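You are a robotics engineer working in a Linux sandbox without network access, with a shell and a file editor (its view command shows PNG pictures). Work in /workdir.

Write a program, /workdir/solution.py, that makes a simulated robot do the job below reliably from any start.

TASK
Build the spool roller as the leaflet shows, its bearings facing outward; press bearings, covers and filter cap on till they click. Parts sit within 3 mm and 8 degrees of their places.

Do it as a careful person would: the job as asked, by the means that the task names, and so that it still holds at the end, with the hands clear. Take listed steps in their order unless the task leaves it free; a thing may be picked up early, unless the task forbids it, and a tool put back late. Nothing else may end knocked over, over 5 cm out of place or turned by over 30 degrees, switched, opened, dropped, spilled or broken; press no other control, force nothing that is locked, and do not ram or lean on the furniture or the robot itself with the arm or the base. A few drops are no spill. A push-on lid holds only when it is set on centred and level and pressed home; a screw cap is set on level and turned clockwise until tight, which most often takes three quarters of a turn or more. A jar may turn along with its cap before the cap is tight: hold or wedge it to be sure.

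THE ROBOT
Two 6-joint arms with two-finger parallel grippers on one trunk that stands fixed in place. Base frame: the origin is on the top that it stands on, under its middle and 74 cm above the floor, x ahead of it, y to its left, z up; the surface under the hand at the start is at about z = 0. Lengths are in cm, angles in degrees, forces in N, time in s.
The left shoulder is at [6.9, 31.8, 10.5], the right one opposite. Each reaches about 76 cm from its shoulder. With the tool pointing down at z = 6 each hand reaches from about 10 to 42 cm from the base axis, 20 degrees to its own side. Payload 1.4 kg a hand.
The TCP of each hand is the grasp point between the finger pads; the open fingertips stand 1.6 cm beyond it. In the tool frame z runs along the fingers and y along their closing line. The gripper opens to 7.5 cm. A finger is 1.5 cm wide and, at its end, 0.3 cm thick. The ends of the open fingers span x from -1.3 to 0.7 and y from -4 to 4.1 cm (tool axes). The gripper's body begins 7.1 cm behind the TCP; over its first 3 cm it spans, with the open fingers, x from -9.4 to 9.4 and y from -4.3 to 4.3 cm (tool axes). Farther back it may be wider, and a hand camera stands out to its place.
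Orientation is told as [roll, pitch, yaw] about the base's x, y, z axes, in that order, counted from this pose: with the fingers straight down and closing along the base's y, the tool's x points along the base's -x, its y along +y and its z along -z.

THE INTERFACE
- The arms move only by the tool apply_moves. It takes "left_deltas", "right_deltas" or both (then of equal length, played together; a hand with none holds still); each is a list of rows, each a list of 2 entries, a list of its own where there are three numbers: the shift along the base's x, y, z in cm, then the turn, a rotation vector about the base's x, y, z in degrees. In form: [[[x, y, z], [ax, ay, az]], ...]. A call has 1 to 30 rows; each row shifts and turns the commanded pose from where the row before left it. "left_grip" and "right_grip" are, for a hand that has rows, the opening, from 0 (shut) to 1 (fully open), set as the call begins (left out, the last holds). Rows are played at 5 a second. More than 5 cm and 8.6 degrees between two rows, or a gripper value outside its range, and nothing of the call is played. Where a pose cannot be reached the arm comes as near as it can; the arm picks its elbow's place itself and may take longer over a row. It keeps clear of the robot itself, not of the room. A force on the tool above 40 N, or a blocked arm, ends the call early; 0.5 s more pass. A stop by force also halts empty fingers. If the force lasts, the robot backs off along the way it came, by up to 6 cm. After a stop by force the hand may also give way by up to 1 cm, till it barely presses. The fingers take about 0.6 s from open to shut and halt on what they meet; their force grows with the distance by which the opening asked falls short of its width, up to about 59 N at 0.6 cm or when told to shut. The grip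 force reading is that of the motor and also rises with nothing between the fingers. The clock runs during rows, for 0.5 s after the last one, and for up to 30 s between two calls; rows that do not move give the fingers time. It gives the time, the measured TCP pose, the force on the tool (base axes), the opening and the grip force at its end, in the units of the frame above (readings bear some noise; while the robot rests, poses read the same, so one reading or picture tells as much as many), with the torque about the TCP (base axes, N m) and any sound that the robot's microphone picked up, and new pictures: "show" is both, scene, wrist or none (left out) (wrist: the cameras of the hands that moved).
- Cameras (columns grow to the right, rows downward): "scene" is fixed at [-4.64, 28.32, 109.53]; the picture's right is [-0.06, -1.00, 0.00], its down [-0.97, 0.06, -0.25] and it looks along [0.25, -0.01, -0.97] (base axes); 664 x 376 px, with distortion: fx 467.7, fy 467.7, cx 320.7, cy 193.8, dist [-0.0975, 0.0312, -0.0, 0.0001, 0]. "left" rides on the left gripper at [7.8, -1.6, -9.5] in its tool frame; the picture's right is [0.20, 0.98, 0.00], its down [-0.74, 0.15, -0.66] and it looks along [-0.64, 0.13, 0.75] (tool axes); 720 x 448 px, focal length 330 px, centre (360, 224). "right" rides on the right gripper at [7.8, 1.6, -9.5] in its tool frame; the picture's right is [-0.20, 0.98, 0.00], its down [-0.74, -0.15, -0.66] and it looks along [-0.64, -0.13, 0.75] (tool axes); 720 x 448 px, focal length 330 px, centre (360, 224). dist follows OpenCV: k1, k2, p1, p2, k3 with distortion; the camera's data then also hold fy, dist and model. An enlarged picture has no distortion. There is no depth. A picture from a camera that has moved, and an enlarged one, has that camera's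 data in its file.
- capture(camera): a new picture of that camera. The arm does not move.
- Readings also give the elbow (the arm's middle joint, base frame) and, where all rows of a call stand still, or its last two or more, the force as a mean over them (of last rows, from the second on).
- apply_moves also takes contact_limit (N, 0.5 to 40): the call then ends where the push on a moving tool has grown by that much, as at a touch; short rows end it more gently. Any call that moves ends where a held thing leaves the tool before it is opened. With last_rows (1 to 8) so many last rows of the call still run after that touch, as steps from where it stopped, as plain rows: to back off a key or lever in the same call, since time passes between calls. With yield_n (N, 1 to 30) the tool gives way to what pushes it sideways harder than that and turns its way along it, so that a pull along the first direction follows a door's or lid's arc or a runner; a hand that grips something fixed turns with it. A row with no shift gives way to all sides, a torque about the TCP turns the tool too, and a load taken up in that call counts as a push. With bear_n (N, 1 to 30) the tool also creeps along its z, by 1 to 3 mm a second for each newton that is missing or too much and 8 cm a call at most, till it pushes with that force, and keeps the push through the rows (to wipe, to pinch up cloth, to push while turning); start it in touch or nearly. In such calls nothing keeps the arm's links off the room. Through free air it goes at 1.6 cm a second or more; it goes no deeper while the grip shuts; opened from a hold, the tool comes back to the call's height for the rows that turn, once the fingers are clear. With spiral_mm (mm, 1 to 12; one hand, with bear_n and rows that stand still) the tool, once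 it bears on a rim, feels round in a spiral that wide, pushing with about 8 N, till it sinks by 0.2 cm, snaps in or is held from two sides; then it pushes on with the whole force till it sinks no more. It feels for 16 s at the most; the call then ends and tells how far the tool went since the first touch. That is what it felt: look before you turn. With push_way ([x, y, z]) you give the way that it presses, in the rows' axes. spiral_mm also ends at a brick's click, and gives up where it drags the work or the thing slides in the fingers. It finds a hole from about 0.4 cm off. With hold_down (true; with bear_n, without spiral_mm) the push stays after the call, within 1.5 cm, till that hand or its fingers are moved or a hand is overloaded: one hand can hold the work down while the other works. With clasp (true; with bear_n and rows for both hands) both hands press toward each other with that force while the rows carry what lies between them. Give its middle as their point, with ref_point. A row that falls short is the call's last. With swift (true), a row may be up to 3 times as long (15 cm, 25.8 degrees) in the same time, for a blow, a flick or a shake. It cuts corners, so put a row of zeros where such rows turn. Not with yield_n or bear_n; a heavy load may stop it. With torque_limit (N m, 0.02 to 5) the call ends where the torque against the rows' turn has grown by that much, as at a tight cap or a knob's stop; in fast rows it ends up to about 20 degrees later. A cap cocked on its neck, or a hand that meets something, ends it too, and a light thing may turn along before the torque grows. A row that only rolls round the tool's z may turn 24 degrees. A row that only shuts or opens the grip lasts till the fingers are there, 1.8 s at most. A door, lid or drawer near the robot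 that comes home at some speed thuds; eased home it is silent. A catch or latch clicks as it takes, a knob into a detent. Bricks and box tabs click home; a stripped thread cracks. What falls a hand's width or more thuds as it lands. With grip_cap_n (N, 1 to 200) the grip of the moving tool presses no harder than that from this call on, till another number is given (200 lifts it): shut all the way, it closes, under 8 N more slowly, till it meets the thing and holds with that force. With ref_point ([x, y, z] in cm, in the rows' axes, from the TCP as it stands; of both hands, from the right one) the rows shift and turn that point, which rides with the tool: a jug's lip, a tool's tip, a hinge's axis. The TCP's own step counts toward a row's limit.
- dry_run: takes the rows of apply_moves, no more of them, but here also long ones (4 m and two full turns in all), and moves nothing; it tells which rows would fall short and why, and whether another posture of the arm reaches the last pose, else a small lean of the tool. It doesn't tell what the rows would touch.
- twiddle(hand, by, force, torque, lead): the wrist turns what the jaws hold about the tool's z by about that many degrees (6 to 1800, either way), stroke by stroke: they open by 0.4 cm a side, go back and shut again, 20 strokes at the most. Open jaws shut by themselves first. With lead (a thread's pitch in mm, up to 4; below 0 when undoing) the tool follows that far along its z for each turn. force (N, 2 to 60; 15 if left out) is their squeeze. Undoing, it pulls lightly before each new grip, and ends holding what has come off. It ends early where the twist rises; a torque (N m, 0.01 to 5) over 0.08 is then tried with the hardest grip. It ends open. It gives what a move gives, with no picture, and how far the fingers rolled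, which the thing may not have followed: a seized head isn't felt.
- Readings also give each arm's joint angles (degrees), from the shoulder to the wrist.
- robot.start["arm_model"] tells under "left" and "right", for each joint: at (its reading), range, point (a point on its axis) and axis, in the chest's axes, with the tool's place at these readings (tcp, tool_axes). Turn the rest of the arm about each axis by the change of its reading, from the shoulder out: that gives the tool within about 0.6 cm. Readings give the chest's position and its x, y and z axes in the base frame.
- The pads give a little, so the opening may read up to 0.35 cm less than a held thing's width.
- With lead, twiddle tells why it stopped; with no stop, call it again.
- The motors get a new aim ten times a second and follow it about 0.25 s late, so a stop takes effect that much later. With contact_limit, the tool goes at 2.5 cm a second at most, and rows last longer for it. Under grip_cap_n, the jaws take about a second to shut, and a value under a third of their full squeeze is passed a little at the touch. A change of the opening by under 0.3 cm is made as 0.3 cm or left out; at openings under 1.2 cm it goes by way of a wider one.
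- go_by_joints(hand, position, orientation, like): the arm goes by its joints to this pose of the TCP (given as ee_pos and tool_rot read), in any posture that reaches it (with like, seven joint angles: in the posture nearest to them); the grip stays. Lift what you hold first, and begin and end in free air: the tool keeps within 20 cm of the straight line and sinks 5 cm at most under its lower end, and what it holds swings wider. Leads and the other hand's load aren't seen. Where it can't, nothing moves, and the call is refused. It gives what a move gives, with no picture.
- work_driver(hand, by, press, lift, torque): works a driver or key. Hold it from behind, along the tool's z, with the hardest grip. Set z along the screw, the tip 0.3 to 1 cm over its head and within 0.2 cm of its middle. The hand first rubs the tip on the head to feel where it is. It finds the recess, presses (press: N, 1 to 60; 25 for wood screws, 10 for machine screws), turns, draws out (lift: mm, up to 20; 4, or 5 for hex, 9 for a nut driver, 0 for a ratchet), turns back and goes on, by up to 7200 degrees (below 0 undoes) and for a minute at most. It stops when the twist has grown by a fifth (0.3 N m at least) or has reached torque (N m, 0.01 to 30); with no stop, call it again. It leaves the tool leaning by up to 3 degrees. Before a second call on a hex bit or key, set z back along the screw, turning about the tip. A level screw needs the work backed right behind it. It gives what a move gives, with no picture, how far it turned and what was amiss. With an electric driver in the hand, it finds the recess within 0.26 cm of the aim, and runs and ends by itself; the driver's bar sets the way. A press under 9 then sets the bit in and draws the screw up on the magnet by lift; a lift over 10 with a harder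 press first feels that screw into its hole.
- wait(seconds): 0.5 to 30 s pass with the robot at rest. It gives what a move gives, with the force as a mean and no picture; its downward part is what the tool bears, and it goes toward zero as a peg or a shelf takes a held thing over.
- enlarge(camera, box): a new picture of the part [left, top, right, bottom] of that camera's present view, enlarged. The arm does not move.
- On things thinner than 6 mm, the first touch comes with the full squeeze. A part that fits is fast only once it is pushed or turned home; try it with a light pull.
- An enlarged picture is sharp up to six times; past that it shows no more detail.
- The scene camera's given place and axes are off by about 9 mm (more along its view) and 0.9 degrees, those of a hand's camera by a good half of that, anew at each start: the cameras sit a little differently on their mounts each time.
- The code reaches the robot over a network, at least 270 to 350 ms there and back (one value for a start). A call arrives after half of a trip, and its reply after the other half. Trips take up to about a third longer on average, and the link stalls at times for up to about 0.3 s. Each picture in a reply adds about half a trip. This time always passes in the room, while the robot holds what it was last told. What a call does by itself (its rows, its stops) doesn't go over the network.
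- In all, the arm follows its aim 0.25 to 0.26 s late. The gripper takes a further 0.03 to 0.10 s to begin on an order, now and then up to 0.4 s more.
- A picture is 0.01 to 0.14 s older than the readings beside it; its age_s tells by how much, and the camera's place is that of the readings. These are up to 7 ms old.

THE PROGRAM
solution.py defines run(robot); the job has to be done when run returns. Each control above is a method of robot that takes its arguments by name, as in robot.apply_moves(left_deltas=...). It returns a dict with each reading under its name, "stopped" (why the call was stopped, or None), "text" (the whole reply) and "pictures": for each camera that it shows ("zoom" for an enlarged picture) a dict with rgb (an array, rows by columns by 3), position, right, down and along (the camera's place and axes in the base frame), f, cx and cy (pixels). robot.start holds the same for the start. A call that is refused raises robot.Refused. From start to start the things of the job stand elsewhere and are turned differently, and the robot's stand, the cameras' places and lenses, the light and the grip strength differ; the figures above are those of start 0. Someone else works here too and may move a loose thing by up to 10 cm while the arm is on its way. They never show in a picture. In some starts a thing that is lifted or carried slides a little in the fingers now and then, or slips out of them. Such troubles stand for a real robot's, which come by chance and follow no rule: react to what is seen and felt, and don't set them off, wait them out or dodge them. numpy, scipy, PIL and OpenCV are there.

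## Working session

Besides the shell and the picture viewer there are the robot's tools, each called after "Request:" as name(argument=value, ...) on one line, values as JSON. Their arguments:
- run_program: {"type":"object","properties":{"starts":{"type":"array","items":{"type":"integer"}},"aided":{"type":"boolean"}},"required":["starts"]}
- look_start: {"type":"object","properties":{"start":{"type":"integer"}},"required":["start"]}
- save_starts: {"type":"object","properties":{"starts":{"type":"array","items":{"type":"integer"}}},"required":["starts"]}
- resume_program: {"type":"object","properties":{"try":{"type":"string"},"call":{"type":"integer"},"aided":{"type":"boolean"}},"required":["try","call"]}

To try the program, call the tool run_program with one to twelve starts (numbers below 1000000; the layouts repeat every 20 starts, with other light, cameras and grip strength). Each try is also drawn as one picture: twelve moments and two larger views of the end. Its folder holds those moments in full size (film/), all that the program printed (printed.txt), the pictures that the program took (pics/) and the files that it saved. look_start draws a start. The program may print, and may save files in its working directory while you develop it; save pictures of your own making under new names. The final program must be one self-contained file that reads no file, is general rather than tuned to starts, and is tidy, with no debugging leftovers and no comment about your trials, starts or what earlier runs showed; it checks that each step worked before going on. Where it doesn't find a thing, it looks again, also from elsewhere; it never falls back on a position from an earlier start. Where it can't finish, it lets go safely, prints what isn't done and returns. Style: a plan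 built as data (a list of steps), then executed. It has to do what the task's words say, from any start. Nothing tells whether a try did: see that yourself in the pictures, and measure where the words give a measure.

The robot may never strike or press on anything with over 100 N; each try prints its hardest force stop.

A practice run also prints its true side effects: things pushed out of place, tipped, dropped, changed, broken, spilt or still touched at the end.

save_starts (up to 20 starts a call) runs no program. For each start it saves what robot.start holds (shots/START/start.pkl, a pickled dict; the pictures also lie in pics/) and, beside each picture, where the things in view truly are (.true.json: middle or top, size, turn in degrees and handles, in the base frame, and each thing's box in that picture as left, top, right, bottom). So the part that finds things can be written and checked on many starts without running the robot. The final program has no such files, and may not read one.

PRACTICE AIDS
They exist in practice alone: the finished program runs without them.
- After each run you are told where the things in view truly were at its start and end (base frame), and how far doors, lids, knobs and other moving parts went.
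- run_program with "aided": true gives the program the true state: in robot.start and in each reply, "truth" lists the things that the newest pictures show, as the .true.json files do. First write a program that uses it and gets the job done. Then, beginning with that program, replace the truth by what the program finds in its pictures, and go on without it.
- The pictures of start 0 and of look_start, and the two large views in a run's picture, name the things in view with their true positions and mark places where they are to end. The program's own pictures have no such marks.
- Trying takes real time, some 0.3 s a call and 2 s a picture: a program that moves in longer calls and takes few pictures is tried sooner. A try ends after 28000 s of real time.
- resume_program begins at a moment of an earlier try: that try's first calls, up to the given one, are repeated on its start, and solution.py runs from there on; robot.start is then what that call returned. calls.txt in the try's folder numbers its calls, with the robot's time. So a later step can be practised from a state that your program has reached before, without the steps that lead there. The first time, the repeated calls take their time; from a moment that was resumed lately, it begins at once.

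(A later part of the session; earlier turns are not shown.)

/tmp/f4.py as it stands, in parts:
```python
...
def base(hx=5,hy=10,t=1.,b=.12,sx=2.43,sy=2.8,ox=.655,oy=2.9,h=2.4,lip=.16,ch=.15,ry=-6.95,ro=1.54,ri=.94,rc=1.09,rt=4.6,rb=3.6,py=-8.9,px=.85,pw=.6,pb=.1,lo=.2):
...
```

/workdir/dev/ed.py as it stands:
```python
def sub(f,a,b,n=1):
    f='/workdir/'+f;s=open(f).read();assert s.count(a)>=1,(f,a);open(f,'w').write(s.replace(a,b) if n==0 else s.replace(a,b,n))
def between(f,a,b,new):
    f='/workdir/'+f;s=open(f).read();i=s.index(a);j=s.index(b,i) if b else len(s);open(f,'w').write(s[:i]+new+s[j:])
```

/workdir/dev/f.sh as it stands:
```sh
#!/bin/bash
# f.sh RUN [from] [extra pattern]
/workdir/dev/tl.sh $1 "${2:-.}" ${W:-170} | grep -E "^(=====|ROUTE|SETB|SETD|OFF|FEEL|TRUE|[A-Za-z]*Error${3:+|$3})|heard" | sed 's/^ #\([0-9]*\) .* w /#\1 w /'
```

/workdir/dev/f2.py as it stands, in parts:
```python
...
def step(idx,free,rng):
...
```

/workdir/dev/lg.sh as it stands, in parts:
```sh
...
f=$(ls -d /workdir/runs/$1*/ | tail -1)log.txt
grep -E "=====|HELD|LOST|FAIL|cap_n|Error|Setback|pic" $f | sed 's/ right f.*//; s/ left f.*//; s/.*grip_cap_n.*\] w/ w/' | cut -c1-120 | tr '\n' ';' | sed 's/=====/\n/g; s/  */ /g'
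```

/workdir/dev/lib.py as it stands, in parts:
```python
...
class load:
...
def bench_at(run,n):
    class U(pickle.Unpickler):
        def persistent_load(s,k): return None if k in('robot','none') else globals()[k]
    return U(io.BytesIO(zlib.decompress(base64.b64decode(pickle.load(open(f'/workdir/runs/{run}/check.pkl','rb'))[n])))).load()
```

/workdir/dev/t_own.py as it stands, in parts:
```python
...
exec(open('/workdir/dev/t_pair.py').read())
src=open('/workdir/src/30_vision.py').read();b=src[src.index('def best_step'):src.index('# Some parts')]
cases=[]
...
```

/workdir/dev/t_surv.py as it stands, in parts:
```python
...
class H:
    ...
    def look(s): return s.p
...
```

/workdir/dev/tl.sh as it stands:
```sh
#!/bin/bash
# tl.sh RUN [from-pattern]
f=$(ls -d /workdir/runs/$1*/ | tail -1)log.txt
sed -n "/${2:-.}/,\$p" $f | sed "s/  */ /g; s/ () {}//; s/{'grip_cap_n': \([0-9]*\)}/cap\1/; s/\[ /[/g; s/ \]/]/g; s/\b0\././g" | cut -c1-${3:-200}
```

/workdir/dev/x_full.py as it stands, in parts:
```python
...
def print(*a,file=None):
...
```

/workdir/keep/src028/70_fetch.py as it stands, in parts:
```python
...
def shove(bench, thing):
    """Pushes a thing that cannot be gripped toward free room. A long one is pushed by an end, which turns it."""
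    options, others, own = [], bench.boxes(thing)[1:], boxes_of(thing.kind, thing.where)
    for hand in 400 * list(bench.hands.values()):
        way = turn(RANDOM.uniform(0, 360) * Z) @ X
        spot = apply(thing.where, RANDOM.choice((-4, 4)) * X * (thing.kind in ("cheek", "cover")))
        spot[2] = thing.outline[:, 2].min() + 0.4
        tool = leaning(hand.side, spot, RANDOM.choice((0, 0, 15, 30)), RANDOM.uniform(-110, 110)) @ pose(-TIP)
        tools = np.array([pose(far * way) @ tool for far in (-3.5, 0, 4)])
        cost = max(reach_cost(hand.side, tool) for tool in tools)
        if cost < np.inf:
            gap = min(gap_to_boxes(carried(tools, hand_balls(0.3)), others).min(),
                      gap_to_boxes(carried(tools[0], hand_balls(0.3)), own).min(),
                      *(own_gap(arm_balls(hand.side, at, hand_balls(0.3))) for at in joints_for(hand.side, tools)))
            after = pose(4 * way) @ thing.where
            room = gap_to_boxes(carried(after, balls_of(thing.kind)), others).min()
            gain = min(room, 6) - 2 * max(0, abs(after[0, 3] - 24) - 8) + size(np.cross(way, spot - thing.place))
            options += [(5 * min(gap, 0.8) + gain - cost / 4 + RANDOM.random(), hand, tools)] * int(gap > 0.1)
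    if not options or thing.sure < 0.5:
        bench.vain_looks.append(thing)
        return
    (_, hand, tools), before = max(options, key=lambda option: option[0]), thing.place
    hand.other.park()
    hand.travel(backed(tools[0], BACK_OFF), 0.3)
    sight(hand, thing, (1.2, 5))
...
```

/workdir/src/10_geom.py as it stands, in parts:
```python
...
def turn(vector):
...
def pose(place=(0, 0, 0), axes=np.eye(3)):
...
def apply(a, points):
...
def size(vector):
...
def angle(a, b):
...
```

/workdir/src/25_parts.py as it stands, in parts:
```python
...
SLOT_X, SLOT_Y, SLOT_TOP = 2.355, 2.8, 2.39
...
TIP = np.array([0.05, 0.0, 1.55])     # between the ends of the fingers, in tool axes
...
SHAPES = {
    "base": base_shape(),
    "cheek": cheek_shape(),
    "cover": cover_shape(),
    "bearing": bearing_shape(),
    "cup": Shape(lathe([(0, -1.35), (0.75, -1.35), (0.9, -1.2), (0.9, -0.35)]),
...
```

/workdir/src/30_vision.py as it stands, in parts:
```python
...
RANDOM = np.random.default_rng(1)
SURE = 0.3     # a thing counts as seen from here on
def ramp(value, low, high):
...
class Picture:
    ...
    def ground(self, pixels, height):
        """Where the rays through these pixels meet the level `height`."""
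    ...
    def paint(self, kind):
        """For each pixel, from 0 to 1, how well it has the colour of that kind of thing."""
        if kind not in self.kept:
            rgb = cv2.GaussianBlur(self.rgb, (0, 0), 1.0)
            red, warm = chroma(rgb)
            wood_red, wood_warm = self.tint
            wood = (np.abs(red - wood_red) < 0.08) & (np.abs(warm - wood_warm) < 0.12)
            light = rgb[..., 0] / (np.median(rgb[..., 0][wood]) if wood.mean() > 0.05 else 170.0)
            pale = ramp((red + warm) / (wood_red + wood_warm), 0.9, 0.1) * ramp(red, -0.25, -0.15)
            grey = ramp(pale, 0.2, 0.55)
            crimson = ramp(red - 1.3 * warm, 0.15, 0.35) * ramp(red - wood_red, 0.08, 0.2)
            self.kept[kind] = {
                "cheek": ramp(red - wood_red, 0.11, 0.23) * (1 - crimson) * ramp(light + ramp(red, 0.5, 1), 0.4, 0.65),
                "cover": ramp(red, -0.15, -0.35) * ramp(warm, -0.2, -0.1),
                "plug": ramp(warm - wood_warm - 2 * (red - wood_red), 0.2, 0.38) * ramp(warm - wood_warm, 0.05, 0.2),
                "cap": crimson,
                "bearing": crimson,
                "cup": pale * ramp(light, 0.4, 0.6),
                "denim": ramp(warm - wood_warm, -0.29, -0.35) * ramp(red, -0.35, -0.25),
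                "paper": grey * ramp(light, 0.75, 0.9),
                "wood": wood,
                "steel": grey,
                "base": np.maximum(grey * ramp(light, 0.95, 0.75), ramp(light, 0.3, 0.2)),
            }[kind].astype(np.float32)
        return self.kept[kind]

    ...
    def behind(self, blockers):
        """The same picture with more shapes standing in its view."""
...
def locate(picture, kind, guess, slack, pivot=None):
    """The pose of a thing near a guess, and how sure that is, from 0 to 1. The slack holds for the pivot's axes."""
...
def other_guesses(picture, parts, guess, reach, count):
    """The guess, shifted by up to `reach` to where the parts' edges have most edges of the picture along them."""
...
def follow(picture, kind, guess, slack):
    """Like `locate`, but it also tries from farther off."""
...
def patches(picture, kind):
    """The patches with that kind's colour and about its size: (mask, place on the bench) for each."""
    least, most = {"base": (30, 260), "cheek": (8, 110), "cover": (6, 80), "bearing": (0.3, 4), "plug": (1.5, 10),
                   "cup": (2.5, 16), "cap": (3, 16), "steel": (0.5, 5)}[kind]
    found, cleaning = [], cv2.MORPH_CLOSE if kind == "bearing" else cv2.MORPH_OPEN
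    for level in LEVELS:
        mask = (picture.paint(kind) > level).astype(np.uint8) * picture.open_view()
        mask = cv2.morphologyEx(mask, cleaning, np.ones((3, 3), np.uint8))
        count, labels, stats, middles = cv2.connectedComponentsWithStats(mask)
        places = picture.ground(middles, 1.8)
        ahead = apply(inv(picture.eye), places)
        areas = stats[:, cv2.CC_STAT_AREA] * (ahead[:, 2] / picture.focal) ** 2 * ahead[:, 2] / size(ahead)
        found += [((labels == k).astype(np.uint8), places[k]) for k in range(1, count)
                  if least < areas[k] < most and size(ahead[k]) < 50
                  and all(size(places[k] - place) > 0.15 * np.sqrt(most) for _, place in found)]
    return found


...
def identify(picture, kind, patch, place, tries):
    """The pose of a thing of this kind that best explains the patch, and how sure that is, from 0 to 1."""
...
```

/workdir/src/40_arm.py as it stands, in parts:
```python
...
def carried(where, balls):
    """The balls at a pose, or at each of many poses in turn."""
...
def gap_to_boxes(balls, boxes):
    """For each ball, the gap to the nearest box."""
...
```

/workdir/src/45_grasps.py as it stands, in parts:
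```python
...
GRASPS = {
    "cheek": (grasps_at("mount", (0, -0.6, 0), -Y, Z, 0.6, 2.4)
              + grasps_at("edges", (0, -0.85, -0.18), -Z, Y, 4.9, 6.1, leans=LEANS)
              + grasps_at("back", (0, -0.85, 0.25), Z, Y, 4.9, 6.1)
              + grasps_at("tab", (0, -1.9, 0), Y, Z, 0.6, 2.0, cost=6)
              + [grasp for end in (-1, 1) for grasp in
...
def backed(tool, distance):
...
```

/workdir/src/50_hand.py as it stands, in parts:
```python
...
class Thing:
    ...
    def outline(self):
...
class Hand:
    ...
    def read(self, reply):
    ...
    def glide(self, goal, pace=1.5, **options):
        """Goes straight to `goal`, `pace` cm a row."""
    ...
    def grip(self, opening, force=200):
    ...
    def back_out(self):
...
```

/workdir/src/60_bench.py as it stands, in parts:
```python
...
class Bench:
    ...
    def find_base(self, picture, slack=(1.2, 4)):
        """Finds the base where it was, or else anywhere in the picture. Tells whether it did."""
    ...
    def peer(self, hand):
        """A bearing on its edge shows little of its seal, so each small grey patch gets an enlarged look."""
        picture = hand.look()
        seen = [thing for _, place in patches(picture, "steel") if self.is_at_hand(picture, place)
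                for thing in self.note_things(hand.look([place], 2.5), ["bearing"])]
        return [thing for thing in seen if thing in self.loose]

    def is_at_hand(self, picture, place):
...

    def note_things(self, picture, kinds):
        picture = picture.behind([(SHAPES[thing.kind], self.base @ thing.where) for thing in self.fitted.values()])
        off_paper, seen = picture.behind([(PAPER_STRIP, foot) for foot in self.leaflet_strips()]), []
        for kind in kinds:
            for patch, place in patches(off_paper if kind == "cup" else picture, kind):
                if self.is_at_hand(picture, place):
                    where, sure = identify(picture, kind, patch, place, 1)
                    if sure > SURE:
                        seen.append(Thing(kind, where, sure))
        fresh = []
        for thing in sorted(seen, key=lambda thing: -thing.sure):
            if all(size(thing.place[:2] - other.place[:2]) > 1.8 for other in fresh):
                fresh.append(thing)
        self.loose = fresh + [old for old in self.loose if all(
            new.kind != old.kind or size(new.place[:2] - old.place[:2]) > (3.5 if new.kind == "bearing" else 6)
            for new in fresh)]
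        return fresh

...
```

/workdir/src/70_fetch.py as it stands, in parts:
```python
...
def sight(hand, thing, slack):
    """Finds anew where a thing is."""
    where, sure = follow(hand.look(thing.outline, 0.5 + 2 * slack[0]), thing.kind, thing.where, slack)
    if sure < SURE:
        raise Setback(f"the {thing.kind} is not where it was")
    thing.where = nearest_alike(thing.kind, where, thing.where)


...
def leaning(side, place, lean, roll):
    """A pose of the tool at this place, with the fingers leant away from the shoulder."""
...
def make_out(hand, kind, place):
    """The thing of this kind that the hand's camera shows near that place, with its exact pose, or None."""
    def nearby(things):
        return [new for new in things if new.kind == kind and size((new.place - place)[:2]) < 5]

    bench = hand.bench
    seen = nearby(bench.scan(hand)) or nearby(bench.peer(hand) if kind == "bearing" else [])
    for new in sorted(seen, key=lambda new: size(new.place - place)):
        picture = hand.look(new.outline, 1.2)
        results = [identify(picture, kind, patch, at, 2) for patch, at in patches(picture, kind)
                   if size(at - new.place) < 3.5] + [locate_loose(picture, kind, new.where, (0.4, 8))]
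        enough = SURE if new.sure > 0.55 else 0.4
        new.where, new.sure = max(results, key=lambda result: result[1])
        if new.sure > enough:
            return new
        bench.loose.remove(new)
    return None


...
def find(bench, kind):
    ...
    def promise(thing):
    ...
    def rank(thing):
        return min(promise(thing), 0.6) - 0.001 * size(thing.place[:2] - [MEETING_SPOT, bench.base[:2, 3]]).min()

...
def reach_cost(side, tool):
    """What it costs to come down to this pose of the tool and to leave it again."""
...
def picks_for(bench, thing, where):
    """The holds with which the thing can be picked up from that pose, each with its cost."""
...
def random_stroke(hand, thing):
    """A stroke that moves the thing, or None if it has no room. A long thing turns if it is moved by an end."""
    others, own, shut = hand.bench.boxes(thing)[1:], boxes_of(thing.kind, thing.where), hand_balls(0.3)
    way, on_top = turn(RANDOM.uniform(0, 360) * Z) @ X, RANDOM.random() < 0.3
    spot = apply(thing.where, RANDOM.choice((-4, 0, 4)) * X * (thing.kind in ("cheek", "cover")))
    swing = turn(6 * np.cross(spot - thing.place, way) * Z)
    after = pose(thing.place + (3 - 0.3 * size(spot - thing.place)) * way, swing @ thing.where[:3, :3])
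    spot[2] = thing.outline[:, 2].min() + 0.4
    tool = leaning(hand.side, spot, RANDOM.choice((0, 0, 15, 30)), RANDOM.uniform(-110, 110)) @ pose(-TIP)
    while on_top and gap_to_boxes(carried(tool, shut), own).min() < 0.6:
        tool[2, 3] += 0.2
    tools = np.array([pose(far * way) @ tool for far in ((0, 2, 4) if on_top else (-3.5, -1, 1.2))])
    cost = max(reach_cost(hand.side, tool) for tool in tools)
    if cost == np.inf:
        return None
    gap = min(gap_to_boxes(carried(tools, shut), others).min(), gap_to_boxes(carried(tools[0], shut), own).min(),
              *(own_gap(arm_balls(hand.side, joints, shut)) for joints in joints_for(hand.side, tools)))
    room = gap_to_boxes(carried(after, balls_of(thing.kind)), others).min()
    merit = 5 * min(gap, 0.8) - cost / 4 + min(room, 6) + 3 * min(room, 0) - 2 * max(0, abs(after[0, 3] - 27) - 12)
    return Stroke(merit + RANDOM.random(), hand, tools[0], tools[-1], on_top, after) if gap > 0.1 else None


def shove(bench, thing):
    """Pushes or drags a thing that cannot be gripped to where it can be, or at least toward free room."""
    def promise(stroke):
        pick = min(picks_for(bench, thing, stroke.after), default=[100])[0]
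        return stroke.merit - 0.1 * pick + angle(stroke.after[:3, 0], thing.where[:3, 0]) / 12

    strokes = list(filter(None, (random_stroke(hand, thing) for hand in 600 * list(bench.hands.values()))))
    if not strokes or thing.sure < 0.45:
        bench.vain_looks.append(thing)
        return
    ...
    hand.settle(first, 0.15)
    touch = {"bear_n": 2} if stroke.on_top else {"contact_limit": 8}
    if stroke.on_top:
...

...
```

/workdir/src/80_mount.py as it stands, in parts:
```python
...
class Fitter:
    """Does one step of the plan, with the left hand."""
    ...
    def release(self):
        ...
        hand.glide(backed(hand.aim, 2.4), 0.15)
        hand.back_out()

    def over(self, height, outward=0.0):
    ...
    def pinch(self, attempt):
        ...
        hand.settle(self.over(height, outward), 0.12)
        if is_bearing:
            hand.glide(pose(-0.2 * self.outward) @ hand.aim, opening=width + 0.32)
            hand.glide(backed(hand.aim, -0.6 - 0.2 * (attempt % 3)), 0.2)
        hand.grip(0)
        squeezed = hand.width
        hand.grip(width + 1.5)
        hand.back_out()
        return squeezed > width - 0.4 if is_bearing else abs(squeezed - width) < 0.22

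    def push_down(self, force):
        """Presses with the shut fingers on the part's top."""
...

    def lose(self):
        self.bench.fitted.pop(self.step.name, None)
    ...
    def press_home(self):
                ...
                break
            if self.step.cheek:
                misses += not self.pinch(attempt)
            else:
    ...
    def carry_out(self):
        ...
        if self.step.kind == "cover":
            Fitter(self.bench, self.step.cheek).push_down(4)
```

```bash
cd /workdir; dev/f.sh 034_start50 "begin first far bearing" " #.*\(0,\) cap200" | sed '/begin far cover/,$d' | cut -c1-130 | grep -v "^FEEL" | head -80
```

```text
===== CHECKPOINT 581 begin first far bearing
ROUTE bearing [('r', 34, 'lying'), ('l', 16, 'mount')] cpu 3
===== CHECKPOINT 617 in hand first far bearing
OFF [-.14 3.54 1.53] [-.29 1.32 3.07] true-est [.01 .05 .01]
OFF [-.11 .34 2.39] [-.81 .07 .73] true-est [.06 -.03 -.01]
OFF [.02 .13 1.79] [.09 -.39 .06] true-est [.06 .04 -.01]
OFF [.02 .04 1.68] [.44 .14 -.03] true-est [.07 .03 -.02]
OFF [.06 .02 .63] [.84 -.28 -.03] true-est [.05 .05 -.02]
===== CHECKPOINT 634 is in first far bearing
===== CHECKPOINT 639 press first far bearing
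SETBACK stopped in row 2 (left hand): the held thing left the tool; the commanded pose is now the measured one
===== CHECKPOINT 647 begin first far bearing
===== CHECKPOINT 647 press first far bearing
#658 w .52 58.0 
#671 w .59 57.9 
SETBACK the first far bearing has fallen off
===== CHECKPOINT 673 begin first far bearing
SETBACK the bearing could not be gripped as it lay
===== CHECKPOINT 684 begin first far bearing
ROUTE bearing [('r', 26, 'lying'), ('l', 8, 'mount')] cpu 3
ROUTE bearing [('l', 8, 'mount'), ('r', 64, 'lying'), ('l', 9, 'mount')] cpu 6
===== CHECKPOINT 797 in hand first far bearing
OFF [.49 3.71 1.19] [.54 .51 4.51] true-est [.02 -.12 -.05]
OFF [.04 .34 2.38] [-.88 .2 .08] true-est [-.02 -.13 -.01]
OFF [-.12 -.27 1.8] [.27 -.76 .55] true-est [-.02 -.17 -.]
OFF [.09 .11 1.7] [-.19 .3 -.3] true-est [-.03 -.08 .04]
OFF [.11 .06 1.71] [-.13 .02 .26] true-est [-.02 -.09 .]
OFF [-.2 -.11 1.72] [.12 -.43 .2] true-est [-.03 -.09 .02]
OFF [-.39 -.66 .36] [.67 -.03 -.43] true-est [-.02 -.09 -.04]
===== CHECKPOINT 823 is in first far bearing
===== CHECKPOINT 828 press first far bearing
#837 w .52 58.1 
#848 w .59 58.1 
SETBACK the first far bearing has fallen off
===== CHECKPOINT 850 begin first far bearing
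ROUTE bearing [('l', 7, 'mount')] cpu 0
===== CHECKPOINT 878 in hand first far bearing
OFF [.42 3.55 2.58] [-1.87 -.23 1.35] true-est [.01 -.06 .02]
OFF [-.11 .13 2.44] [.18 .05 -.12] true-est [-.09 -.11 -.01]
OFF [-.1 -.2 1.7] [.33 -.41 .22] true-est [-.03 -.09 .01]
OFF [-.02 .2 1.68] [-.63 -. -.32] true-est [-. -.04 .]
OFF [-.01 .02 1.65] [.1 .12 -.01] true-est [-.07 -.08 -.05]
OFF [.07 -.31 1.39] [.44 -.98 .16] true-est [-.03 -.09 .03]
OFF [.13 .02 1.94] [.21 .42 -.01] true-est [-.04 -.02 .01]
OFF [.04 -.28 1.75] [.49 .18 .23] true-est [-.04 -.07 .]
OFF [-.27 -.27 1.56] [1.25 -.15 -.11] true-est [-.06 -.1 .01]
OFF [-.11 -.12 1.68] [-1.24 .35 -.1] true-est [-.07 -.01 .04]
OFF [-.38 -.58 .5] [-1.49 -.84 .66] true-est [.02 -.13 .04]
===== CHECKPOINT 914 is in first far bearing
===== CHECKPOINT 919 press first far bearing
#928 w 1.29 58.0 heard: snap
TRUE [('cheek', [25.9, 18.7, 3.4], 93, -89.0), ('cheek', [32.2, 18.5, 4.0], 93, 90.0), ('aring', [25.8, 14.2, 4.2], 87, -95.0), ('
===== CHECKPOINT 931 begin second far bearing
ROUTE bearing [('l', 7, 'mount')] cpu 2
===== CHECKPOINT 1332 in hand second far bearing
OFF [-.84 4.38 2.74] [-.59 -2.55 -.8] true-est [-.01 -.08 .11]
SETBACK the base is not where it was
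===== CHECKPOINT 1340 begin second far bearing
===== CHECKPOINT 1341 in hand second far bearing
OFF [.16 3.45 2.47] [-.79 .35 -.01] true-est [.01 .18 .3]
OFF [-.02 .22 2.66] [.09 .11 .2] true-est [-.06 .15 .37]
OFF [-.02 -.4 1.9] [.6 -.09 -.11] true-est [-.04 .13 .4]
SETBACK the base is not where it was
===== CHECKPOINT 1355 begin second far bearing
===== CHECKPOINT 1356 in hand second far bearing
OFF [-.07 3.07 2.77] [-.09 1.49 -.38] true-est [-.29 .22 .66]
OFF [.04 .4 2.46] [-1.06 -.68 .13] true-est [-.21 .2 .52]
SETBACK the base is not where it was
===== CHECKPOINT 1367 begin second far bearing
===== CHECKPOINT 1368 in hand second far bearing
OFF [.21 3.43 2.37] [-.22 -.26 -.05] true-est [-.26 .17 .45]
OFF [-. .24 2.64] [-.22 -. .2] true-est [-.18 .23 .46]
OFF [-.04 .06 1.77] [.21 -.6 -.11] true-est [-.14 .17 .46]
OFF [-.3 .06 .33] [-.77 -1.76 -.07] true-est [-.03 .16 .37]
===== CHECKPOINT 1382 is in second far bearing
===== CHECKPOINT 1387 press second far bearing
#1395 w 1.33 58.0 heard: snap
TRUE [('cheek', [25.8, 18.7, 3.4], 93, -89.0), ('cheek', [32.1, 18.9, 3.4], 93, 91.0), (' plug', [38.8, 24.0, 1.3], 0, 116.0), ('a
```

```bash
cd /workdir && dev/tl.sh 034_start50 "CHECKPOINT 634" 130 | grep -E "^( #| pic| SETB)" | head -13; python3 - <<'E'
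exec(open('/workdir/dev/lib.py').read())
P=load('034_start50');last=None
for n in range(215,330):
    e=P.L[n]
    T=[(t['name'][-4:],t['centre'],t.get('tilt')) for t in e['truth'] if t['name'].endswith(('bearing','cheek')) and t['centre'][0]>30 and t['centre'][1]>10]
    if T and T!=last and (not e['held'] or e['tool'][2,3]<7.5): print(n,T, e['held'] and inv(e['held'][1])[:3,3]);last=T
E
```

```text
 #635 t1142 l 2 [32.59 14.08 6.17] err [.06 -.02 .11] F [. .5 -.8] w .63 49.5 
 #636 t1144 l 2 (1.13,) cap200 [32.62 14.12 6.16] err [.09 .02 .1] F [-.7 -.6 .2] w 1.15 .1 
 #637 t1145 l 2 [32.62 14.12 6.15] err [.06 .03 .09] F [-.5 -.4 .4] w 1.15 .0 
 #638 t1149 l 17 [32.48 14.2 8.15] err [-.08 .13 -.31] F [.7 -.1 .3] w 1.15 .0 
 #639 t1151 l 4 [32.49 14.14 10.22] err [-.04 .1 -.34] F [-.3 -.6 -1.4] w 1.15 .2 
 #640 t1152 l 2 (3.43,) {} [31.96 14.11 10.28] err [.04 .01 -.13] F [1.1 -.5 1.7] w 3.44 .1 
 pic 253 left f 330
 #642 t1155 l 2 (3.43,) {} [32.07 14.06 8.65] err [-.11 .04 .3] F [-.3 -.3 .] w 3.44 .1 
 pic 254 left f 330
 #644 t1157 l 4 [32.2 13.88 6.14] err [.06 -.02 .09] F [-.4 -.5 .3] w 3.44 .0 
 SETBACK in play stopped in row 2 (left hand): the held thing left the tool; the commanded pose is now the measured one 
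 #647 t1164 l 7 [32.13 13.98 9.82] err [-.06 . -.38] F [-.3 .1 .3] w 1.48 6.7 
 #648 t1165 l 2 (3.43,) {} [32.13 13.95 10.13] err [-.06 -.03 -.07] F [-.8 -.2 -.6] w 3.37 .0 
215 [('heek', [31.9, 18.8, 3.5], 90)] None
228 [('heek', [31.8, 18.8, 3.5], 90)] None
249 [('heek', [31.8, 18.8, 3.5], 90), ('ring', [34.2, 14.2, 4.6], 90)] [-1.01 -1.8  -0.01]
250 [('heek', [31.8, 18.8, 3.5], 90), ('ring', [33.6, 14.4, 4.4], 90)] [-1.01 -1.8  -0.01]
251 [('heek', [31.8, 18.8, 3.5], 90), ('ring', [33.5, 14.4, 4.3], 90)] [-1.01 -1.8  -0.01]
252 [('heek', [31.8, 18.8, 3.5], 90), ('ring', [32.4, 14.4, 4.2], 90)] [-1.01 -1.8  -0.01]
253 [('heek', [31.9, 18.8, 3.4], 93), ('ring', [32.5, 14.3, 4.1], 93)] None
255 [('heek', [32.0, 18.4, 4.0], 93), ('ring', [32.6, 13.9, 3.5], 93)] None
257 [('heek', [32.0, 18.4, 4.0], 91), ('ring', [34.7, 13.8, 0.9], 147)] None
259 [('heek', [32.1, 18.4, 4.0], 93), ('ring', [34.7, 13.9, 0.9], 147)] None
262 [('heek', [32.1, 18.4, 4.0], 93), ('ring', [35.7, 13.0, 1.1], 90)] None
```

```bash
cd /workdir && python3 - <<'E'
exec(open('/workdir/dev/ed.py').read())
M='src/80_mount.py'
between(M,'''        if is_bearing:
            hand.glide(pose(-0.2''','''        hand.back_out()
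        return squeezed''','''        try:
            if is_bearing:
                hand.glide(pose(-0.2 * self.outward) @ hand.aim, opening=width + 0.32, grip_cap_n=200)
                hand.glide(backed(hand.aim, -0.6 - 0.2 * (attempt % 3)), 0.2)
            hand.grip(0)
            squeezed = hand.width
        finally:
            hand.grip(width + 1.5)
''')
sub(M,'''            if self.step.cheek:
                misses +=''','''            if self.step.cheek and attempt == 1:
                self.level_cheek()
            if self.step.cheek:
                misses +=''')
sub(M,'''            Fitter(self.bench, self.step.cheek).push_down(4)
''','''            self.level_cheek()
''')
sub(M,'''    def lose(self):''','''    def level_cheek(self):
        Fitter(self.bench, self.step.cheek).push_down(4)

    def lose(self):''')
E
for r in 49 57 55; do dev/tl.sh 034_start$r "second far bearing has fallen" 110 | grep -E "^(TAKE|SETB| pic.*330| (identify|follow|locate) bearing)" | grep -vE "identify bearing sure .[1]" | sed 's/ moved.*//; s/ f 330//' | head -14 | tr '\n' '|'; echo; done
```

```text
SETBACK the second far bearing has fallen off| pic 277 left| pic 278 left| pic 283 left| pic 284 left| pic 292 right| pic 293 right| pic 303 right| pic 304 right| pic 316 left| pic 317 left| identify bearing sure .66 at [20.06 48.3 1.54] tilt 107| pic 328 left| pic 329 left|
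SETBACK the second far bearing has fallen off| pic 250 left| pic 251 left| pic 256 left| pic 257 left| pic 262 right| pic 263 right| pic 275 right| pic 276 right| pic 283 left| pic 284 left| pic 291 left| pic 292 left| identify bearing sure .21 at [32.65 63.73 .52] tilt 21|
SETBACK the second far bearing has fallen off| pic 256 left| pic 257 left| pic 264 left| identify bearing sure .98 at [32.79 33.33 1.14] tilt 2| identify bearing sure .38 at [32.79 33.41 1.37] tilt 1| locate bearing sure .42 at [32.79 33.41 1.37] tilt 1|SETBACK the bearing could not be gripped as it lay| pic 266 left| pic 267 left| identify bearing sure .49 at [35.46 56.37 2.07] tilt 89| locate bearing sure .12 at [36.1 55.98 2.14] tilt 117| pic 272 right| pic 273 right|
```

```bash
cd /workdir && python3 dev/mshow.py 3 0.66 034s49:278,284 034s57:251,257 034s55:257,264
```

```text
(no output)
```

View /tmp/a.png

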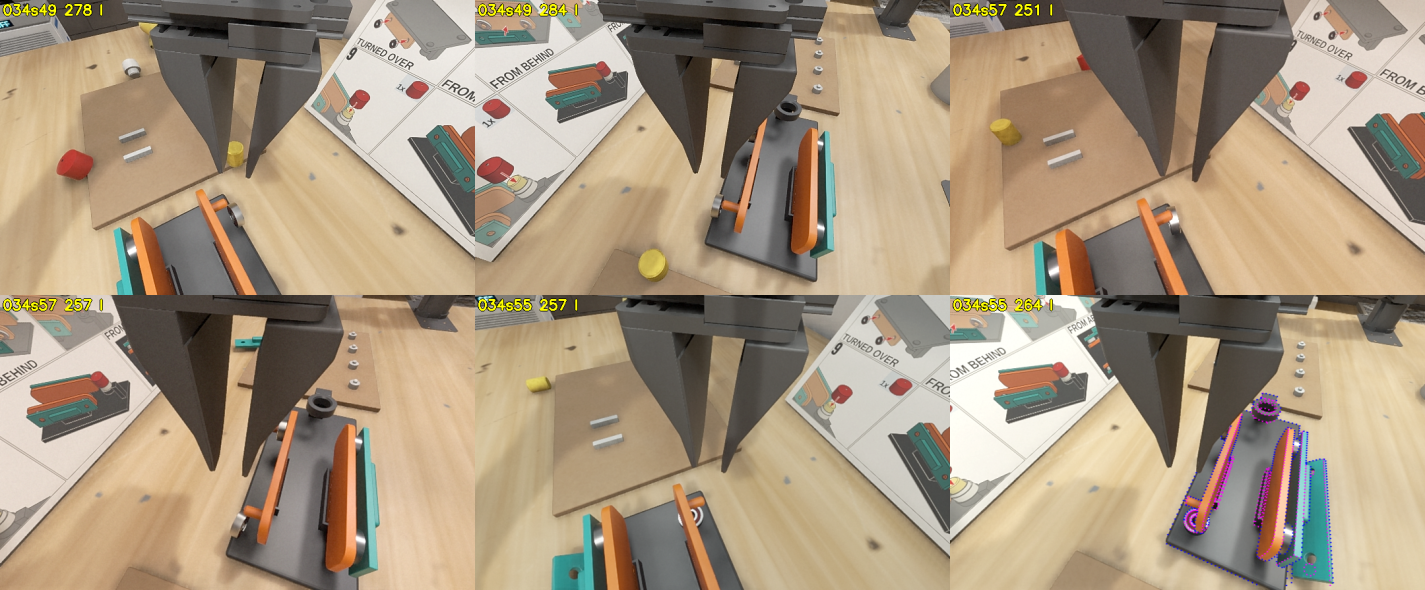

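```bash
cd /workdir && for r in 50 53 55; do dev/tl.sh 034_start$r "near cover has fallen" 110 | grep -E "^(TAKE|SETB| pic| (identify|follow|locate) cover)" | grep -vE "identify cover sure .[1]|at .[34][0-9]" | sed 's/ moved.*//; s/ left f.*//; s/cover sure//' | head -13 | tr '\n' '|'; echo; done; dev/tl.sh 034_start50 "begin far cover" 110 | grep -E "^(TAKE|SETB| pic| (identify|follow|locate) cover)|bear_n|contact_l" | grep -vE "identify cover sure .[1]" | sed 's/ moved.*//; s/ left f.*//; s/cover sure//' | head -24 | tr '\n' '|'
```

```text
SETBACK the near cover has fallen off| pic 195| identify  .59 at [24.34 18.54 2.38] tilt 90| pic 196| identify  .34 at [24.07 18.79 2.84] tilt 90| locate  .35 at [24.23 18.59 2.62] tilt 92|TAKE left cover narrow [24.23 18.59 2.62]| pic 197| follow  .56 at [23.93 19.13 1.] tilt 89| pic 198| follow  .56 at [23.65 19.58 .46] tilt 86| pic 199| follow  .59 at [23.39 19.76 .03] tilt 84|
SETBACK the near cover has fallen off| pic 173| identify  .61 at [24.29 17.32 2.39] tilt 93| pic 174| identify  .42 at [24.25 17.31 2.43] tilt 93| locate  .47 at [24.25 17.31 2.45] tilt 93|TAKE left cover narrow [24.25 17.31 2.45]| pic 175| follow  .53 at [24.22 16.65 2.] tilt 99| pic 176| follow  .51 at [24.25 16.68 2.49] tilt 106| pic 177| follow  .42 at [23.83 16.86 2.85] tilt 101|
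SETBACK the near cover has fallen off| pic 163| identify  .47 at [24.81 29.01 2.02] tilt 119| pic 164| identify  .38 at [24.44 28.99 2.41] tilt 90| locate  .37 at [24.85 29.04 1.91] tilt 119| pic 165| identify  .58 at [24.79 28.66 2.43] tilt 91| pic 166| identify  .45 at [24.79 28.74 2.45] tilt 91| locate  .49 at [24.75 28.75 2.51] tilt 91|TAKE left cover narrow [24.75 28.75 2.51]| pic 167|
 pic 751| identify  .87 at [23.2 18.67 .94] tilt 164| pic 752| identify  .57 at [23.33 18.7 .61] tilt 16| identify  .41 at [25.29 18.43 3.82] tilt 92| locate  .57 at [23.38 18.74 .5] tilt 163| pic 753| follow  .59 at [23.41 18.31 .78] tilt 17| #1405 t2245 l 10 () {'bear_n': 2} [23.3 18.33 3.23] err [.22 -.15 -.95] F [. -.1 .4] w .22 .1 | #1406 t2248 l 11 () {'bear_n': 2} [19.7 17.11 2.2] err [.47 -.29 -1.98] F [.9 -.6 .1] w .22 .1 |SETBACK the cover could not be gripped as it lay| pic 754| identify  .70 at [22.53 18.39 1.06] tilt 136| pic 755| identify  .76 at [22.47 18.42 1.05] tilt 136| locate  .81 at [22.47 18.41 1.04] tilt 136| pic 756| follow  .88 at [22.7 18.24 .73] tilt 138| #1415 t2277 l 10 () {'bear_n': 2} [22.53 14.12 2.79] err [.15 -.19 -1.] F [.3 -.3 1.8] w .3 .1 | #1416 t2280 l 11 () {'bear_n': 2} [19.22 12.35 1.6] err [.37 -.07 -2.19] F [1.3 .4 1.6] w .26 .1 |SETBACK the cover could not be gripped as it lay| pic 757 right f 330| identify  .76 at [22.19 18.7 1.59] tilt 136| pic 758 right f 650|
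```

```bash
cd /workdir && python3 dev/mshow.py 4 0.5 034s50:196,197,198,199 034s53:175,177 034s50:752,756; python3 - <<'E'
exec(open('/workdir/dev/lib.py').read())
for s,a,z in ((50,190,203),(53,172,182),(55,162,172),(50,750,999)):
  P=load('034_start%d'%s);last=None;print(s,end=': ')
  for n,e in list(enumerate(P.L))[a:z]:
    T=[(t['centre'],t.get('tilt'),t.get('yaw')) for t in e['truth'] if t['name'].endswith('cover') and t['centre'][0]<28 and t['centre'][1]>10 and t['centre'][2]<3.9]
    if T and T!=last: print(n,*T[0],end=' | ');last=T
  print()
E
dev/tl.sh 034_start50 "begin far cover" 110 | grep -E "1[1-9] .*(bear_n|contact_l)" | grep -v " 10 " | cut -c1-100 | sed 's/ t[0-9]* / /' | head -12
```

```text
50: 194 [23.9, 18.7, 2.4] 90 -90.0 | 201 [23.1, 18.6, 2.0] 126 -91.0 | 202 [23.0, 18.9, 0.7] 172 -89.0 | 
53: 172 [23.8, 19.0, 2.4] 90 90.0 | 179 [24.1, 19.0, 1.9] 140 90.0 | 180 [24.4, 18.8, 1.9] 135 90.0 | 
55: 162 [24.0, 28.8, 2.4] 90 -90.0 | 170 [23.5, 28.8, 2.3] 110 -90.0 | 171 [22.4, 28.5, 0.9] 135 -90.0 | 
50: 750 [23.1, 18.9, 0.7] 172 -89.0 | 754 [22.6, 18.9, 0.9] 135 -89.0 | 757 [22.5, 18.9, 0.9] 135 -85.0 | 760 [22.6, 18.9, 0.9] 135 -86.0 | 763 [22.3, 18.8, 0.9] 135 -92.0 | 766 [22.2, 18.8, 0.9] 135 -98.0 | 769 [22.0, 19.0, 0.9] 135 -90.0 | 772 [22.2, 19.0, 0.9] 135 -91.0 | 775 [22.8, 19.0, 0.7] 174 -91.0 | 777 [22.0, 18.9, 0.9] 135 -87.0 | 780 [22.7, 19.0, 0.7] 173 -87.0 | 783 [22.0, 18.9, 0.9] 135 -86.0 | 786 [22.7, 19.0, 0.7] 174 -87.0 | 789 [22.0, 19.0, 0.9] 135 -83.0 | 795 [22.8, 19.2, 0.7] 174 -85.0 | 799 [22.8, 19.1, 0.7] 174 -85.0 | 807 [23.0, 19.4, 0.7] 173 -86.0 | 
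 #1406 l 11 () {'bear_n': 2} [19.7 17.11 2.2] err [.47 -.29 -1.98] F [.9 -.6 .1] w .22 .1 
 #1416 l 11 () {'bear_n': 2} [19.22 12.35 1.6] err [.37 -.07 -2.19] F [1.3 .4 1.6] w .26 .1 
 #1430 l 11 () {'bear_n': 2} [18.38 17.14 1.63] err [-.05 -.04 -1.51] F [1.4 -.8 .5] w .3 .0 
 #1440 l 12 () {'bear_n': 2} [17.87 20.85 1.51] err [.1 .11 -.95] F [1.1 -.1 1.3] w .37 .1 
 #1451 l 12 () {'bear_n': 2} [18.36 21.46 1.5] err [.1 .05 -2.2] F [1. .1 2.1] w .33 .1 
 #1461 l 11 () {'bear_n': 2} [18.39 16.97 1.53] err [.07 -.15 -2.39] F [1.1 -.8 1.2] w .26 .1 
 #1470 l 12 () {'bear_n': 2} [17.96 19.47 1.68] err [.09 -. -1.92] F [1.3 .7 .5] w .3 .2 
 #1479 l 12 () {'bear_n': 2} [18.27 21.3 1.78] err [.09 .04 -2.63] F [1.5 .7 .2] w .22 .0 
 #1487 l 12 () {'bear_n': 2} [18.58 13.58 1.72] err [.15 .07 -2.27] F [.3 -.4 .3] w .22 .0 
 #1501 l 12 () {'bear_n': 2} [18.16 16.65 1.64] err [-.04 -.08 -2.66] F [1.3 -.2 1.2] w .22 .0
 #1510 l 11 () {'bear_n': 2} [19.39 15.9 2.22] err [.17 .1 -1.38] F [.9 -.6 .3] w .26 .2 
 #1520 l 12 () {'bear_n': 2} [18.09 19.7 1.81] err [.06 -.02 -2.55] F [1.7 -.3 1.5] w .33 .0 
```

View /tmp/a.png

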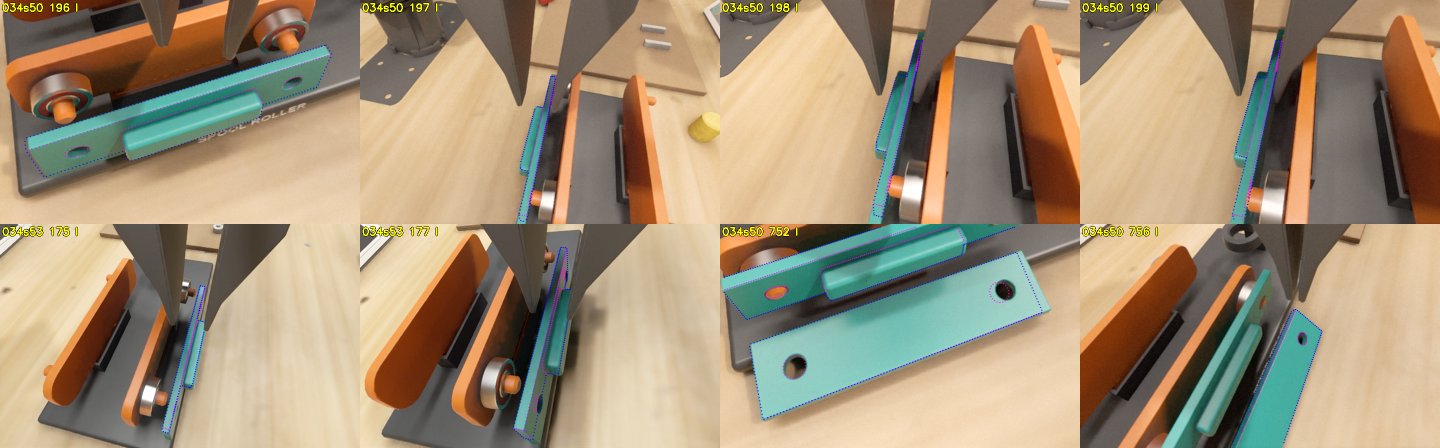

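```bash
cd /workdir && python3 - <<'E'
exec(open('/workdir/dev/ed.py').read())
F='src/70_fetch.py'
sub(F,'''    """Finds anew where a thing is."""
    where, sure = follow(hand.look(thing.outline, 0.5 + 2 * slack[0]), thing.kind, thing.where, slack)
''','''    """Finds anew where a thing is. One that lies by the cheeks is half hidden, so the base is the better guide."""
    bench, on_base = hand.bench, inv(hand.bench.base) @ thing.where
    if (abs(on_base[:2, 3] - (0, SLOT_Y)) < 7).all() and bench.find_base(hand.look(), slack):
        thing.where, slack = bench.base @ on_base, (0.15, 1.5)
    picture = bench.past_assembly(hand.look(thing.outline, 0.5 + 2 * slack[0]))
    where, sure = follow(picture, thing.kind, thing.where, slack)
''')
sub(F,'''        picture = hand.look(new.outline, 1.2)
''','''        picture = bench.past_assembly(hand.look(new.outline, 1.2))
''')
sub(F,'''        enough = SURE if new.sure > 0.55 else 0.4
        new.where, new.sure = max(results, key=lambda result: result[1])
        if new.sure > enough:
            return new
''','''        new.where, sure = max(results, key=lambda result: result[1])
        if sure > (SURE if new.sure > 0.55 else 0.4):
            new.sure = max(sure, (sure + new.sure) / 2)
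            return new
''')
between(F,'''    way, on_top = turn(''','''    cost = max(reach_cost(hand.side, tool) for tool in tools)''','''    way = turn(RANDOM.uniform(0, 360) * Z) @ X
    on_top = abs(thing.where[2, 2]) > 0.96 and RANDOM.random() < 0.2
    spot = apply(thing.where, RANDOM.choice((-5, 0, 5)) * X * (thing.kind in ("cheek", "cover") and not on_top))
    leverage = np.cross(spot - thing.place, way) * Z
    after = pose(thing.place + (3 - 0.3 * size(leverage)) * way, turn(5 * leverage) @ thing.where[:3, :3])
    low, high = thing.outline[:, 2].min(), thing.outline[:, 2].max()
    spot[2] = RANDOM.choice((low + 0.4, max(low + 0.3, 0.3 * low + 0.7 * high - 0.2)))
    tool = leaning(hand.side, spot, RANDOM.choice((0, 0, 15, 30)), RANDOM.uniform(-110, 110)) @ pose(-TIP)
    while gap_to_boxes(carried([tool, backed(tool, 1.2)], shut), own).min() < 0.3:
        tool = pose(0.2 * (Z if on_top else -way)) @ tool
    run_up = 0 if on_top else RANDOM.uniform(0, 0.8)
    tools = np.array([pose(far * way) @ tool for far in (-run_up, 1.6, 3.6)])
''')
sub(F,'''    gap = min(gap_to_boxes(carried(tools, shut), others).min(), gap_to_boxes(carried(tools[0], shut), own).min(),
''','''    gap = min(gap_to_boxes(carried([*tools, backed(tools[0], 3)], shut), others).min(), 0.3 + run_up,
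''')
sub(F,'''{"bear_n": 2}''','''{"bear_n": 4}''')
sub(F,'''thing.sure < 0.45:''','''thing.sure < 0.42:''')
sub(F,'''return min(promise(thing), 0.6)''','''return min(promise(thing), 0.5)''')
B='src/60_bench.py'
sub(B,'''    def note_things(self, picture, kinds):
        picture = picture.behind([(SHAPES[thing.kind], self.base @ thing.where) for thing in self.fitted.values()])
''','''    def past_assembly(self, picture):
        """The picture without the parts that are fitted."""
        return picture.behind([(SHAPES[thing.kind], self.base @ thing.where) for thing in self.fitted.values()])

    def note_things(self, picture, kinds):
        picture = self.past_assembly(picture)
''')
between(B,'''        """A bearing on its edge shows''','''        return [thing for thing in seen if''','''        """A bearing on its edge shows little of its seal, so each small grey or shiny patch gets an enlarged look."""
        picture, places, seen = self.past_assembly(hand.look()), [], []
        for kind in ("steel", "gleam"):
            for _, place in patches(picture, kind):
                on_base = (abs(apply(inv(self.base), place)[:2]) < (7.5, 12.5)).all()
                if self.is_at_hand(picture, place) and (kind == "steel" or on_base):
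                    places += [place] * all(size(place - other) > 1.5 for other in places)
        for place in places:
            close = self.past_assembly(hand.look([place], 2.5))
            seen += self.note_things(close, ["bearing"]) or self.note([Thing("bearing", *find_on_edge(close, place))])
''')
sub(B,'''                    where, sure = identify(picture, kind, patch, place, 1)
                    if sure > SURE:
                        seen.append(Thing(kind, where, sure))
        fresh = []
        for thing in sorted(seen, key=lambda thing: -thing.sure):
            if all(''','''                    seen.append(Thing(kind, *identify(picture, kind, patch, place, 1)))
        return self.note(seen)

    def note(self, seen):
        """Of the things seen, those that are believed. They replace what was known there."""
        fresh = []
        for thing in sorted(seen, key=lambda thing: -thing.sure):
            if thing.sure > SURE and all(''')
V='src/30_vision.py'
sub(V,'''                "steel": grey,
''','''                "steel": grey,
                "gleam": grey * ramp(rgb[..., 1] / (cv2.medianBlur(rgb[..., 1].astype(np.uint8), 31) + 6.0), 1.1, 1.4),
''')
sub(V,'"steel": (0.5, 5)}','"steel": (0.5, 5), "gleam": (0.08, 3)}')
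open('/workdir/'+V,'a').write('''def find_on_edge(picture, place):
    """The pose of a bearing that stands on its edge near this place, going by its outline, and how sure that is."""
    guesses = [guess for yaw in range(0, 180, 20) for guess in
               other_guesses(picture, [(SHAPES["bearing"], pose())], pose(place, turn(yaw * Z) @ turn(90 * X)), 1.5, 1)]
    where, sure = max((locate(picture, "bearing", guess, (0.4, 10)) for guess in guesses), key=lambda result: result[1])
    return where, 0.8 * sure


''')
E
sed -n '/^def carried/,/^$/p' src/40_arm.py
cat > /tmp/t.py <<'E'
exec(open('/workdir/dev/lib.py').read())
for run,ns in (('034_start49',(278,284)),('034_start57',(251,257)),('034_start55',(257,))):
  P=load(run);C=pickle.load(open(f'/workdir/runs/{run}/check.pkl','rb'))
  for n in ns:
    b=bench_at(run,max(C));b.find_base(P[n-1]);p=b.past_assembly(P[n])
    print(run,n,[(k[0],pl[:2].round(1).tolist()) for k in('steel','gleam') for _,pl in patches(p,k) if (abs(apply(inv(b.base), pl)[:2]) < (7.5, 12.5)).all()])
    T=[t for t in p.e['truth'] if t['name'].endswith('bearing') and t['centre'][2]<3]
    t0=time.time();w,s=find_on_edge(p,np.array(T[0]['centre']));print('   ',T[0]['centre'],w[:3,3],'%.2f'%s,'t%.1f'%(time.time()-t0))
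E
python3 /tmp/t.py
```

```text
def carried(where, balls):
    """The balls at a pose, or at each of many poses in turn."""
    places = balls[:, :3] @ np.swapaxes(where[..., :3, :3], -1, -2) + where[..., None, :3, 3]
    return np.c_[places.reshape(-1, 3), np.resize(balls[:, 3], places.size // 3)]

034_start49 278 [('g', [34.0, 33.3])]
    [33.4, 32.9, 2.1] [34.06 33.43  1.49] 0.63 t1.2
034_start49 284 [('s', [22.0, 31.7]), ('s', [33.9, 32.1]), ('g', [33.8, 32.4]), ('g', [29.0, 15.9]), ('g', [27.4, 23.8])]
    [33.4, 32.9, 2.1] [33.94 32.22  1.55] 0.62 t1.0
034_start57 251 [('g', [33.8, 33.7]), ('g', [27.1, 31.6])]
    [33.5, 33.7, 2.1] [33.66 33.72  1.01] 0.59 t1.0
034_start57 257 [('s', [22.5, 31.7]), ('g', [33.1, 33.7]), ('g', [33.5, 33.1]), ('g', [28.6, 16.3])]
    [33.5, 33.7, 2.1] [32.99 31.93  0.89] 0.63 t1.1
034_start55 257 [('g', [33.1, 33.1])]
    [32.3, 33.5, 1.4] [32.44 34.09  0.91] 0.50 t0.9
```

```bash
cd /workdir && python3 - <<'E'
exec(open('/workdir/dev/ed.py').read())
F='src/70_fetch.py'
sub(F,'carried([tool, backed(tool, 1.2)], shut)','carried(np.array([tool, backed(tool, 1.2)]), shut)')
sub(F,'carried([*tools, backed(tools[0], 3)], shut)','carried(np.array([*tools, backed(tools[0], 3)]), shut)')
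E
cat > dev/t_stroke.py <<'E'
exec(open('/workdir/dev/lib.py').read())
for run in ('034_start55',):
  C=pickle.load(open(f'/workdir/runs/{run}/check.pkl','rb'));b=bench_at(run,max(C));b.loose=[t for t in b.loose if t.kind not in('cover','bearing')];b.snags=[]
  for kind,w in (('cover',pose((-5.8,2.8,1.1),turn(90*Z)@turn(174*X))),('cover',pose((-6.6,2.8,1.15),turn(90*Z)@turn(135*X))),('cover',pose((-6.6,2.8,1.15),turn(90*Z)@turn(-135*X))),('cover',pose((6.6,2.8,1.15),turn(90*Z)@turn(-135*X))),('cover',pose((-5,2.8,2.4),turn(90*Z)@turn(-90*X))),('cheek',pose((-8,2.8,.3),turn(90*Z))),('bearing',pose((6,7,.9),turn(30*Y))),('bearing',pose((4.6,7.3,2.1),turn(90*Y))),('bearing',pose((3.3,7.4,1.35))),('bearing',pose((0,3,1.35))),('cap',pose((0,-3,2.2)))):
    t=Thing(kind,b.base@w);t0=time.time()
    print(kind,w[:3,3],[(round(c),h[0][0],GRASPS[kind][h[1]].name) for c,h in sorted(picks_for(b,t,t.where))[:2]],end=' ')
    S=list(filter(None,(random_stroke(h,t) for h in 600*list(b.hands.values()))))
    pk=lambda s:min(picks_for(b,t,s.after),default=[100])[0]
    if S:
        s=max(sorted(S,key=lambda s:-s.merit)[:40],key=lambda s:s.merit-.1*pk(s)+angle(s.after[:3,0],t.where[:3,0])/12)
        print(len(S),s.hand.side,'top' if s.on_top else 'side',(apply(s.first,TIP)-t.place).round(1),(s.last-s.first)[:2,3].round(1),'pick %.0f'%pk(s),end='')
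    print(' t%.0f'%(time.time()-t0))
E
python3 dev/t_stroke.py; cat > /tmp/t.py <<'E'
exec(open('/workdir/dev/lib.py').read())
P=load('034_start57');o=[]
for n in range(252,330):
    if P.L[n]['f']>1000:
        p=P[n];pl=p.ground([360,224],1.8);w,s=find_on_edge(p,pl)
        if s>.22:o.append('%d %.2f %s'%(n,s,pl[:2].round()))
print(o)
E
python3 /tmp/t.py
```

```text
cover [-5.8  2.8  1.1] [] 14 left side [-2.4  0.5 -0.2] [ 1.4 -3.6] pick 100 t7
cover [-6.6   2.8   1.15] [] 31 left side [ 0.3 -7.6  0.3] [-1.1  3.9] pick 100 t7
cover [-6.6   2.8   1.15] [] 57 left side [-0.7 -7.5  0.3] [0.5 3.9] pick 100 t7
cover [6.6  2.8  1.15] [] 150 left side [0.3 7.8 0.3] [-0.2 -4.4] pick 100 t7
cover [-5.   2.8  2.4] [] 9 left side [0.8 7.4 0.4] [-0.7 -3.8] pick 24 t6
cheek [-8.   2.8  0.3] [] 77 left top [0.  0.  0.9] [-3.5  0.8] pick 25 t6
bearing [6.  7.  0.9] [(32, 'l', 'lying'), (42, 'l', 'lying')] 37 left side [-0.4 -2.4 -0.4] [0.6 3.8] pick 14 t5
bearing [4.6 7.3 2.1] []  t5
bearing [3.3  7.4  1.35] []  t5
bearing [0.   3.   1.35] [] 2 left side [0.2 2.6 0. ] [-0.3 -3.6] pick 100 t5
cap [ 0.  -3.   2.2] [(38, 'l', 'mount')] 21 left top [0.  0.  1.8] [ 3.1 -1.8] pick 15 t6Traceback (most recent call last):
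  File "/tmp/t.py", line 5, in <module>
    p=P[n];pl=p.ground([360,224],1.8);w,s=find_on_edge(p,pl)
                                          ~~~~~~~~~~~~^^^^^^
  File "/workdir/src/30_vision.py", line 391, in find_on_edge
    where, sure = max((locate(picture, "bearing", guess, (0.4, 10)) for guess in guesses), key=lambda result: result[1])
                  ~~~^^^^^^^^^^^^^^^^^^^^^^^^^^^^^^^^^^^^^^^^^^^^^^^^^^^^^^^^^^^^^^^^^^^^^^^^^^^^^^^^^^^^^^^^^^^^^^^^^^^
ValueError: max() iterable argument is empty
```

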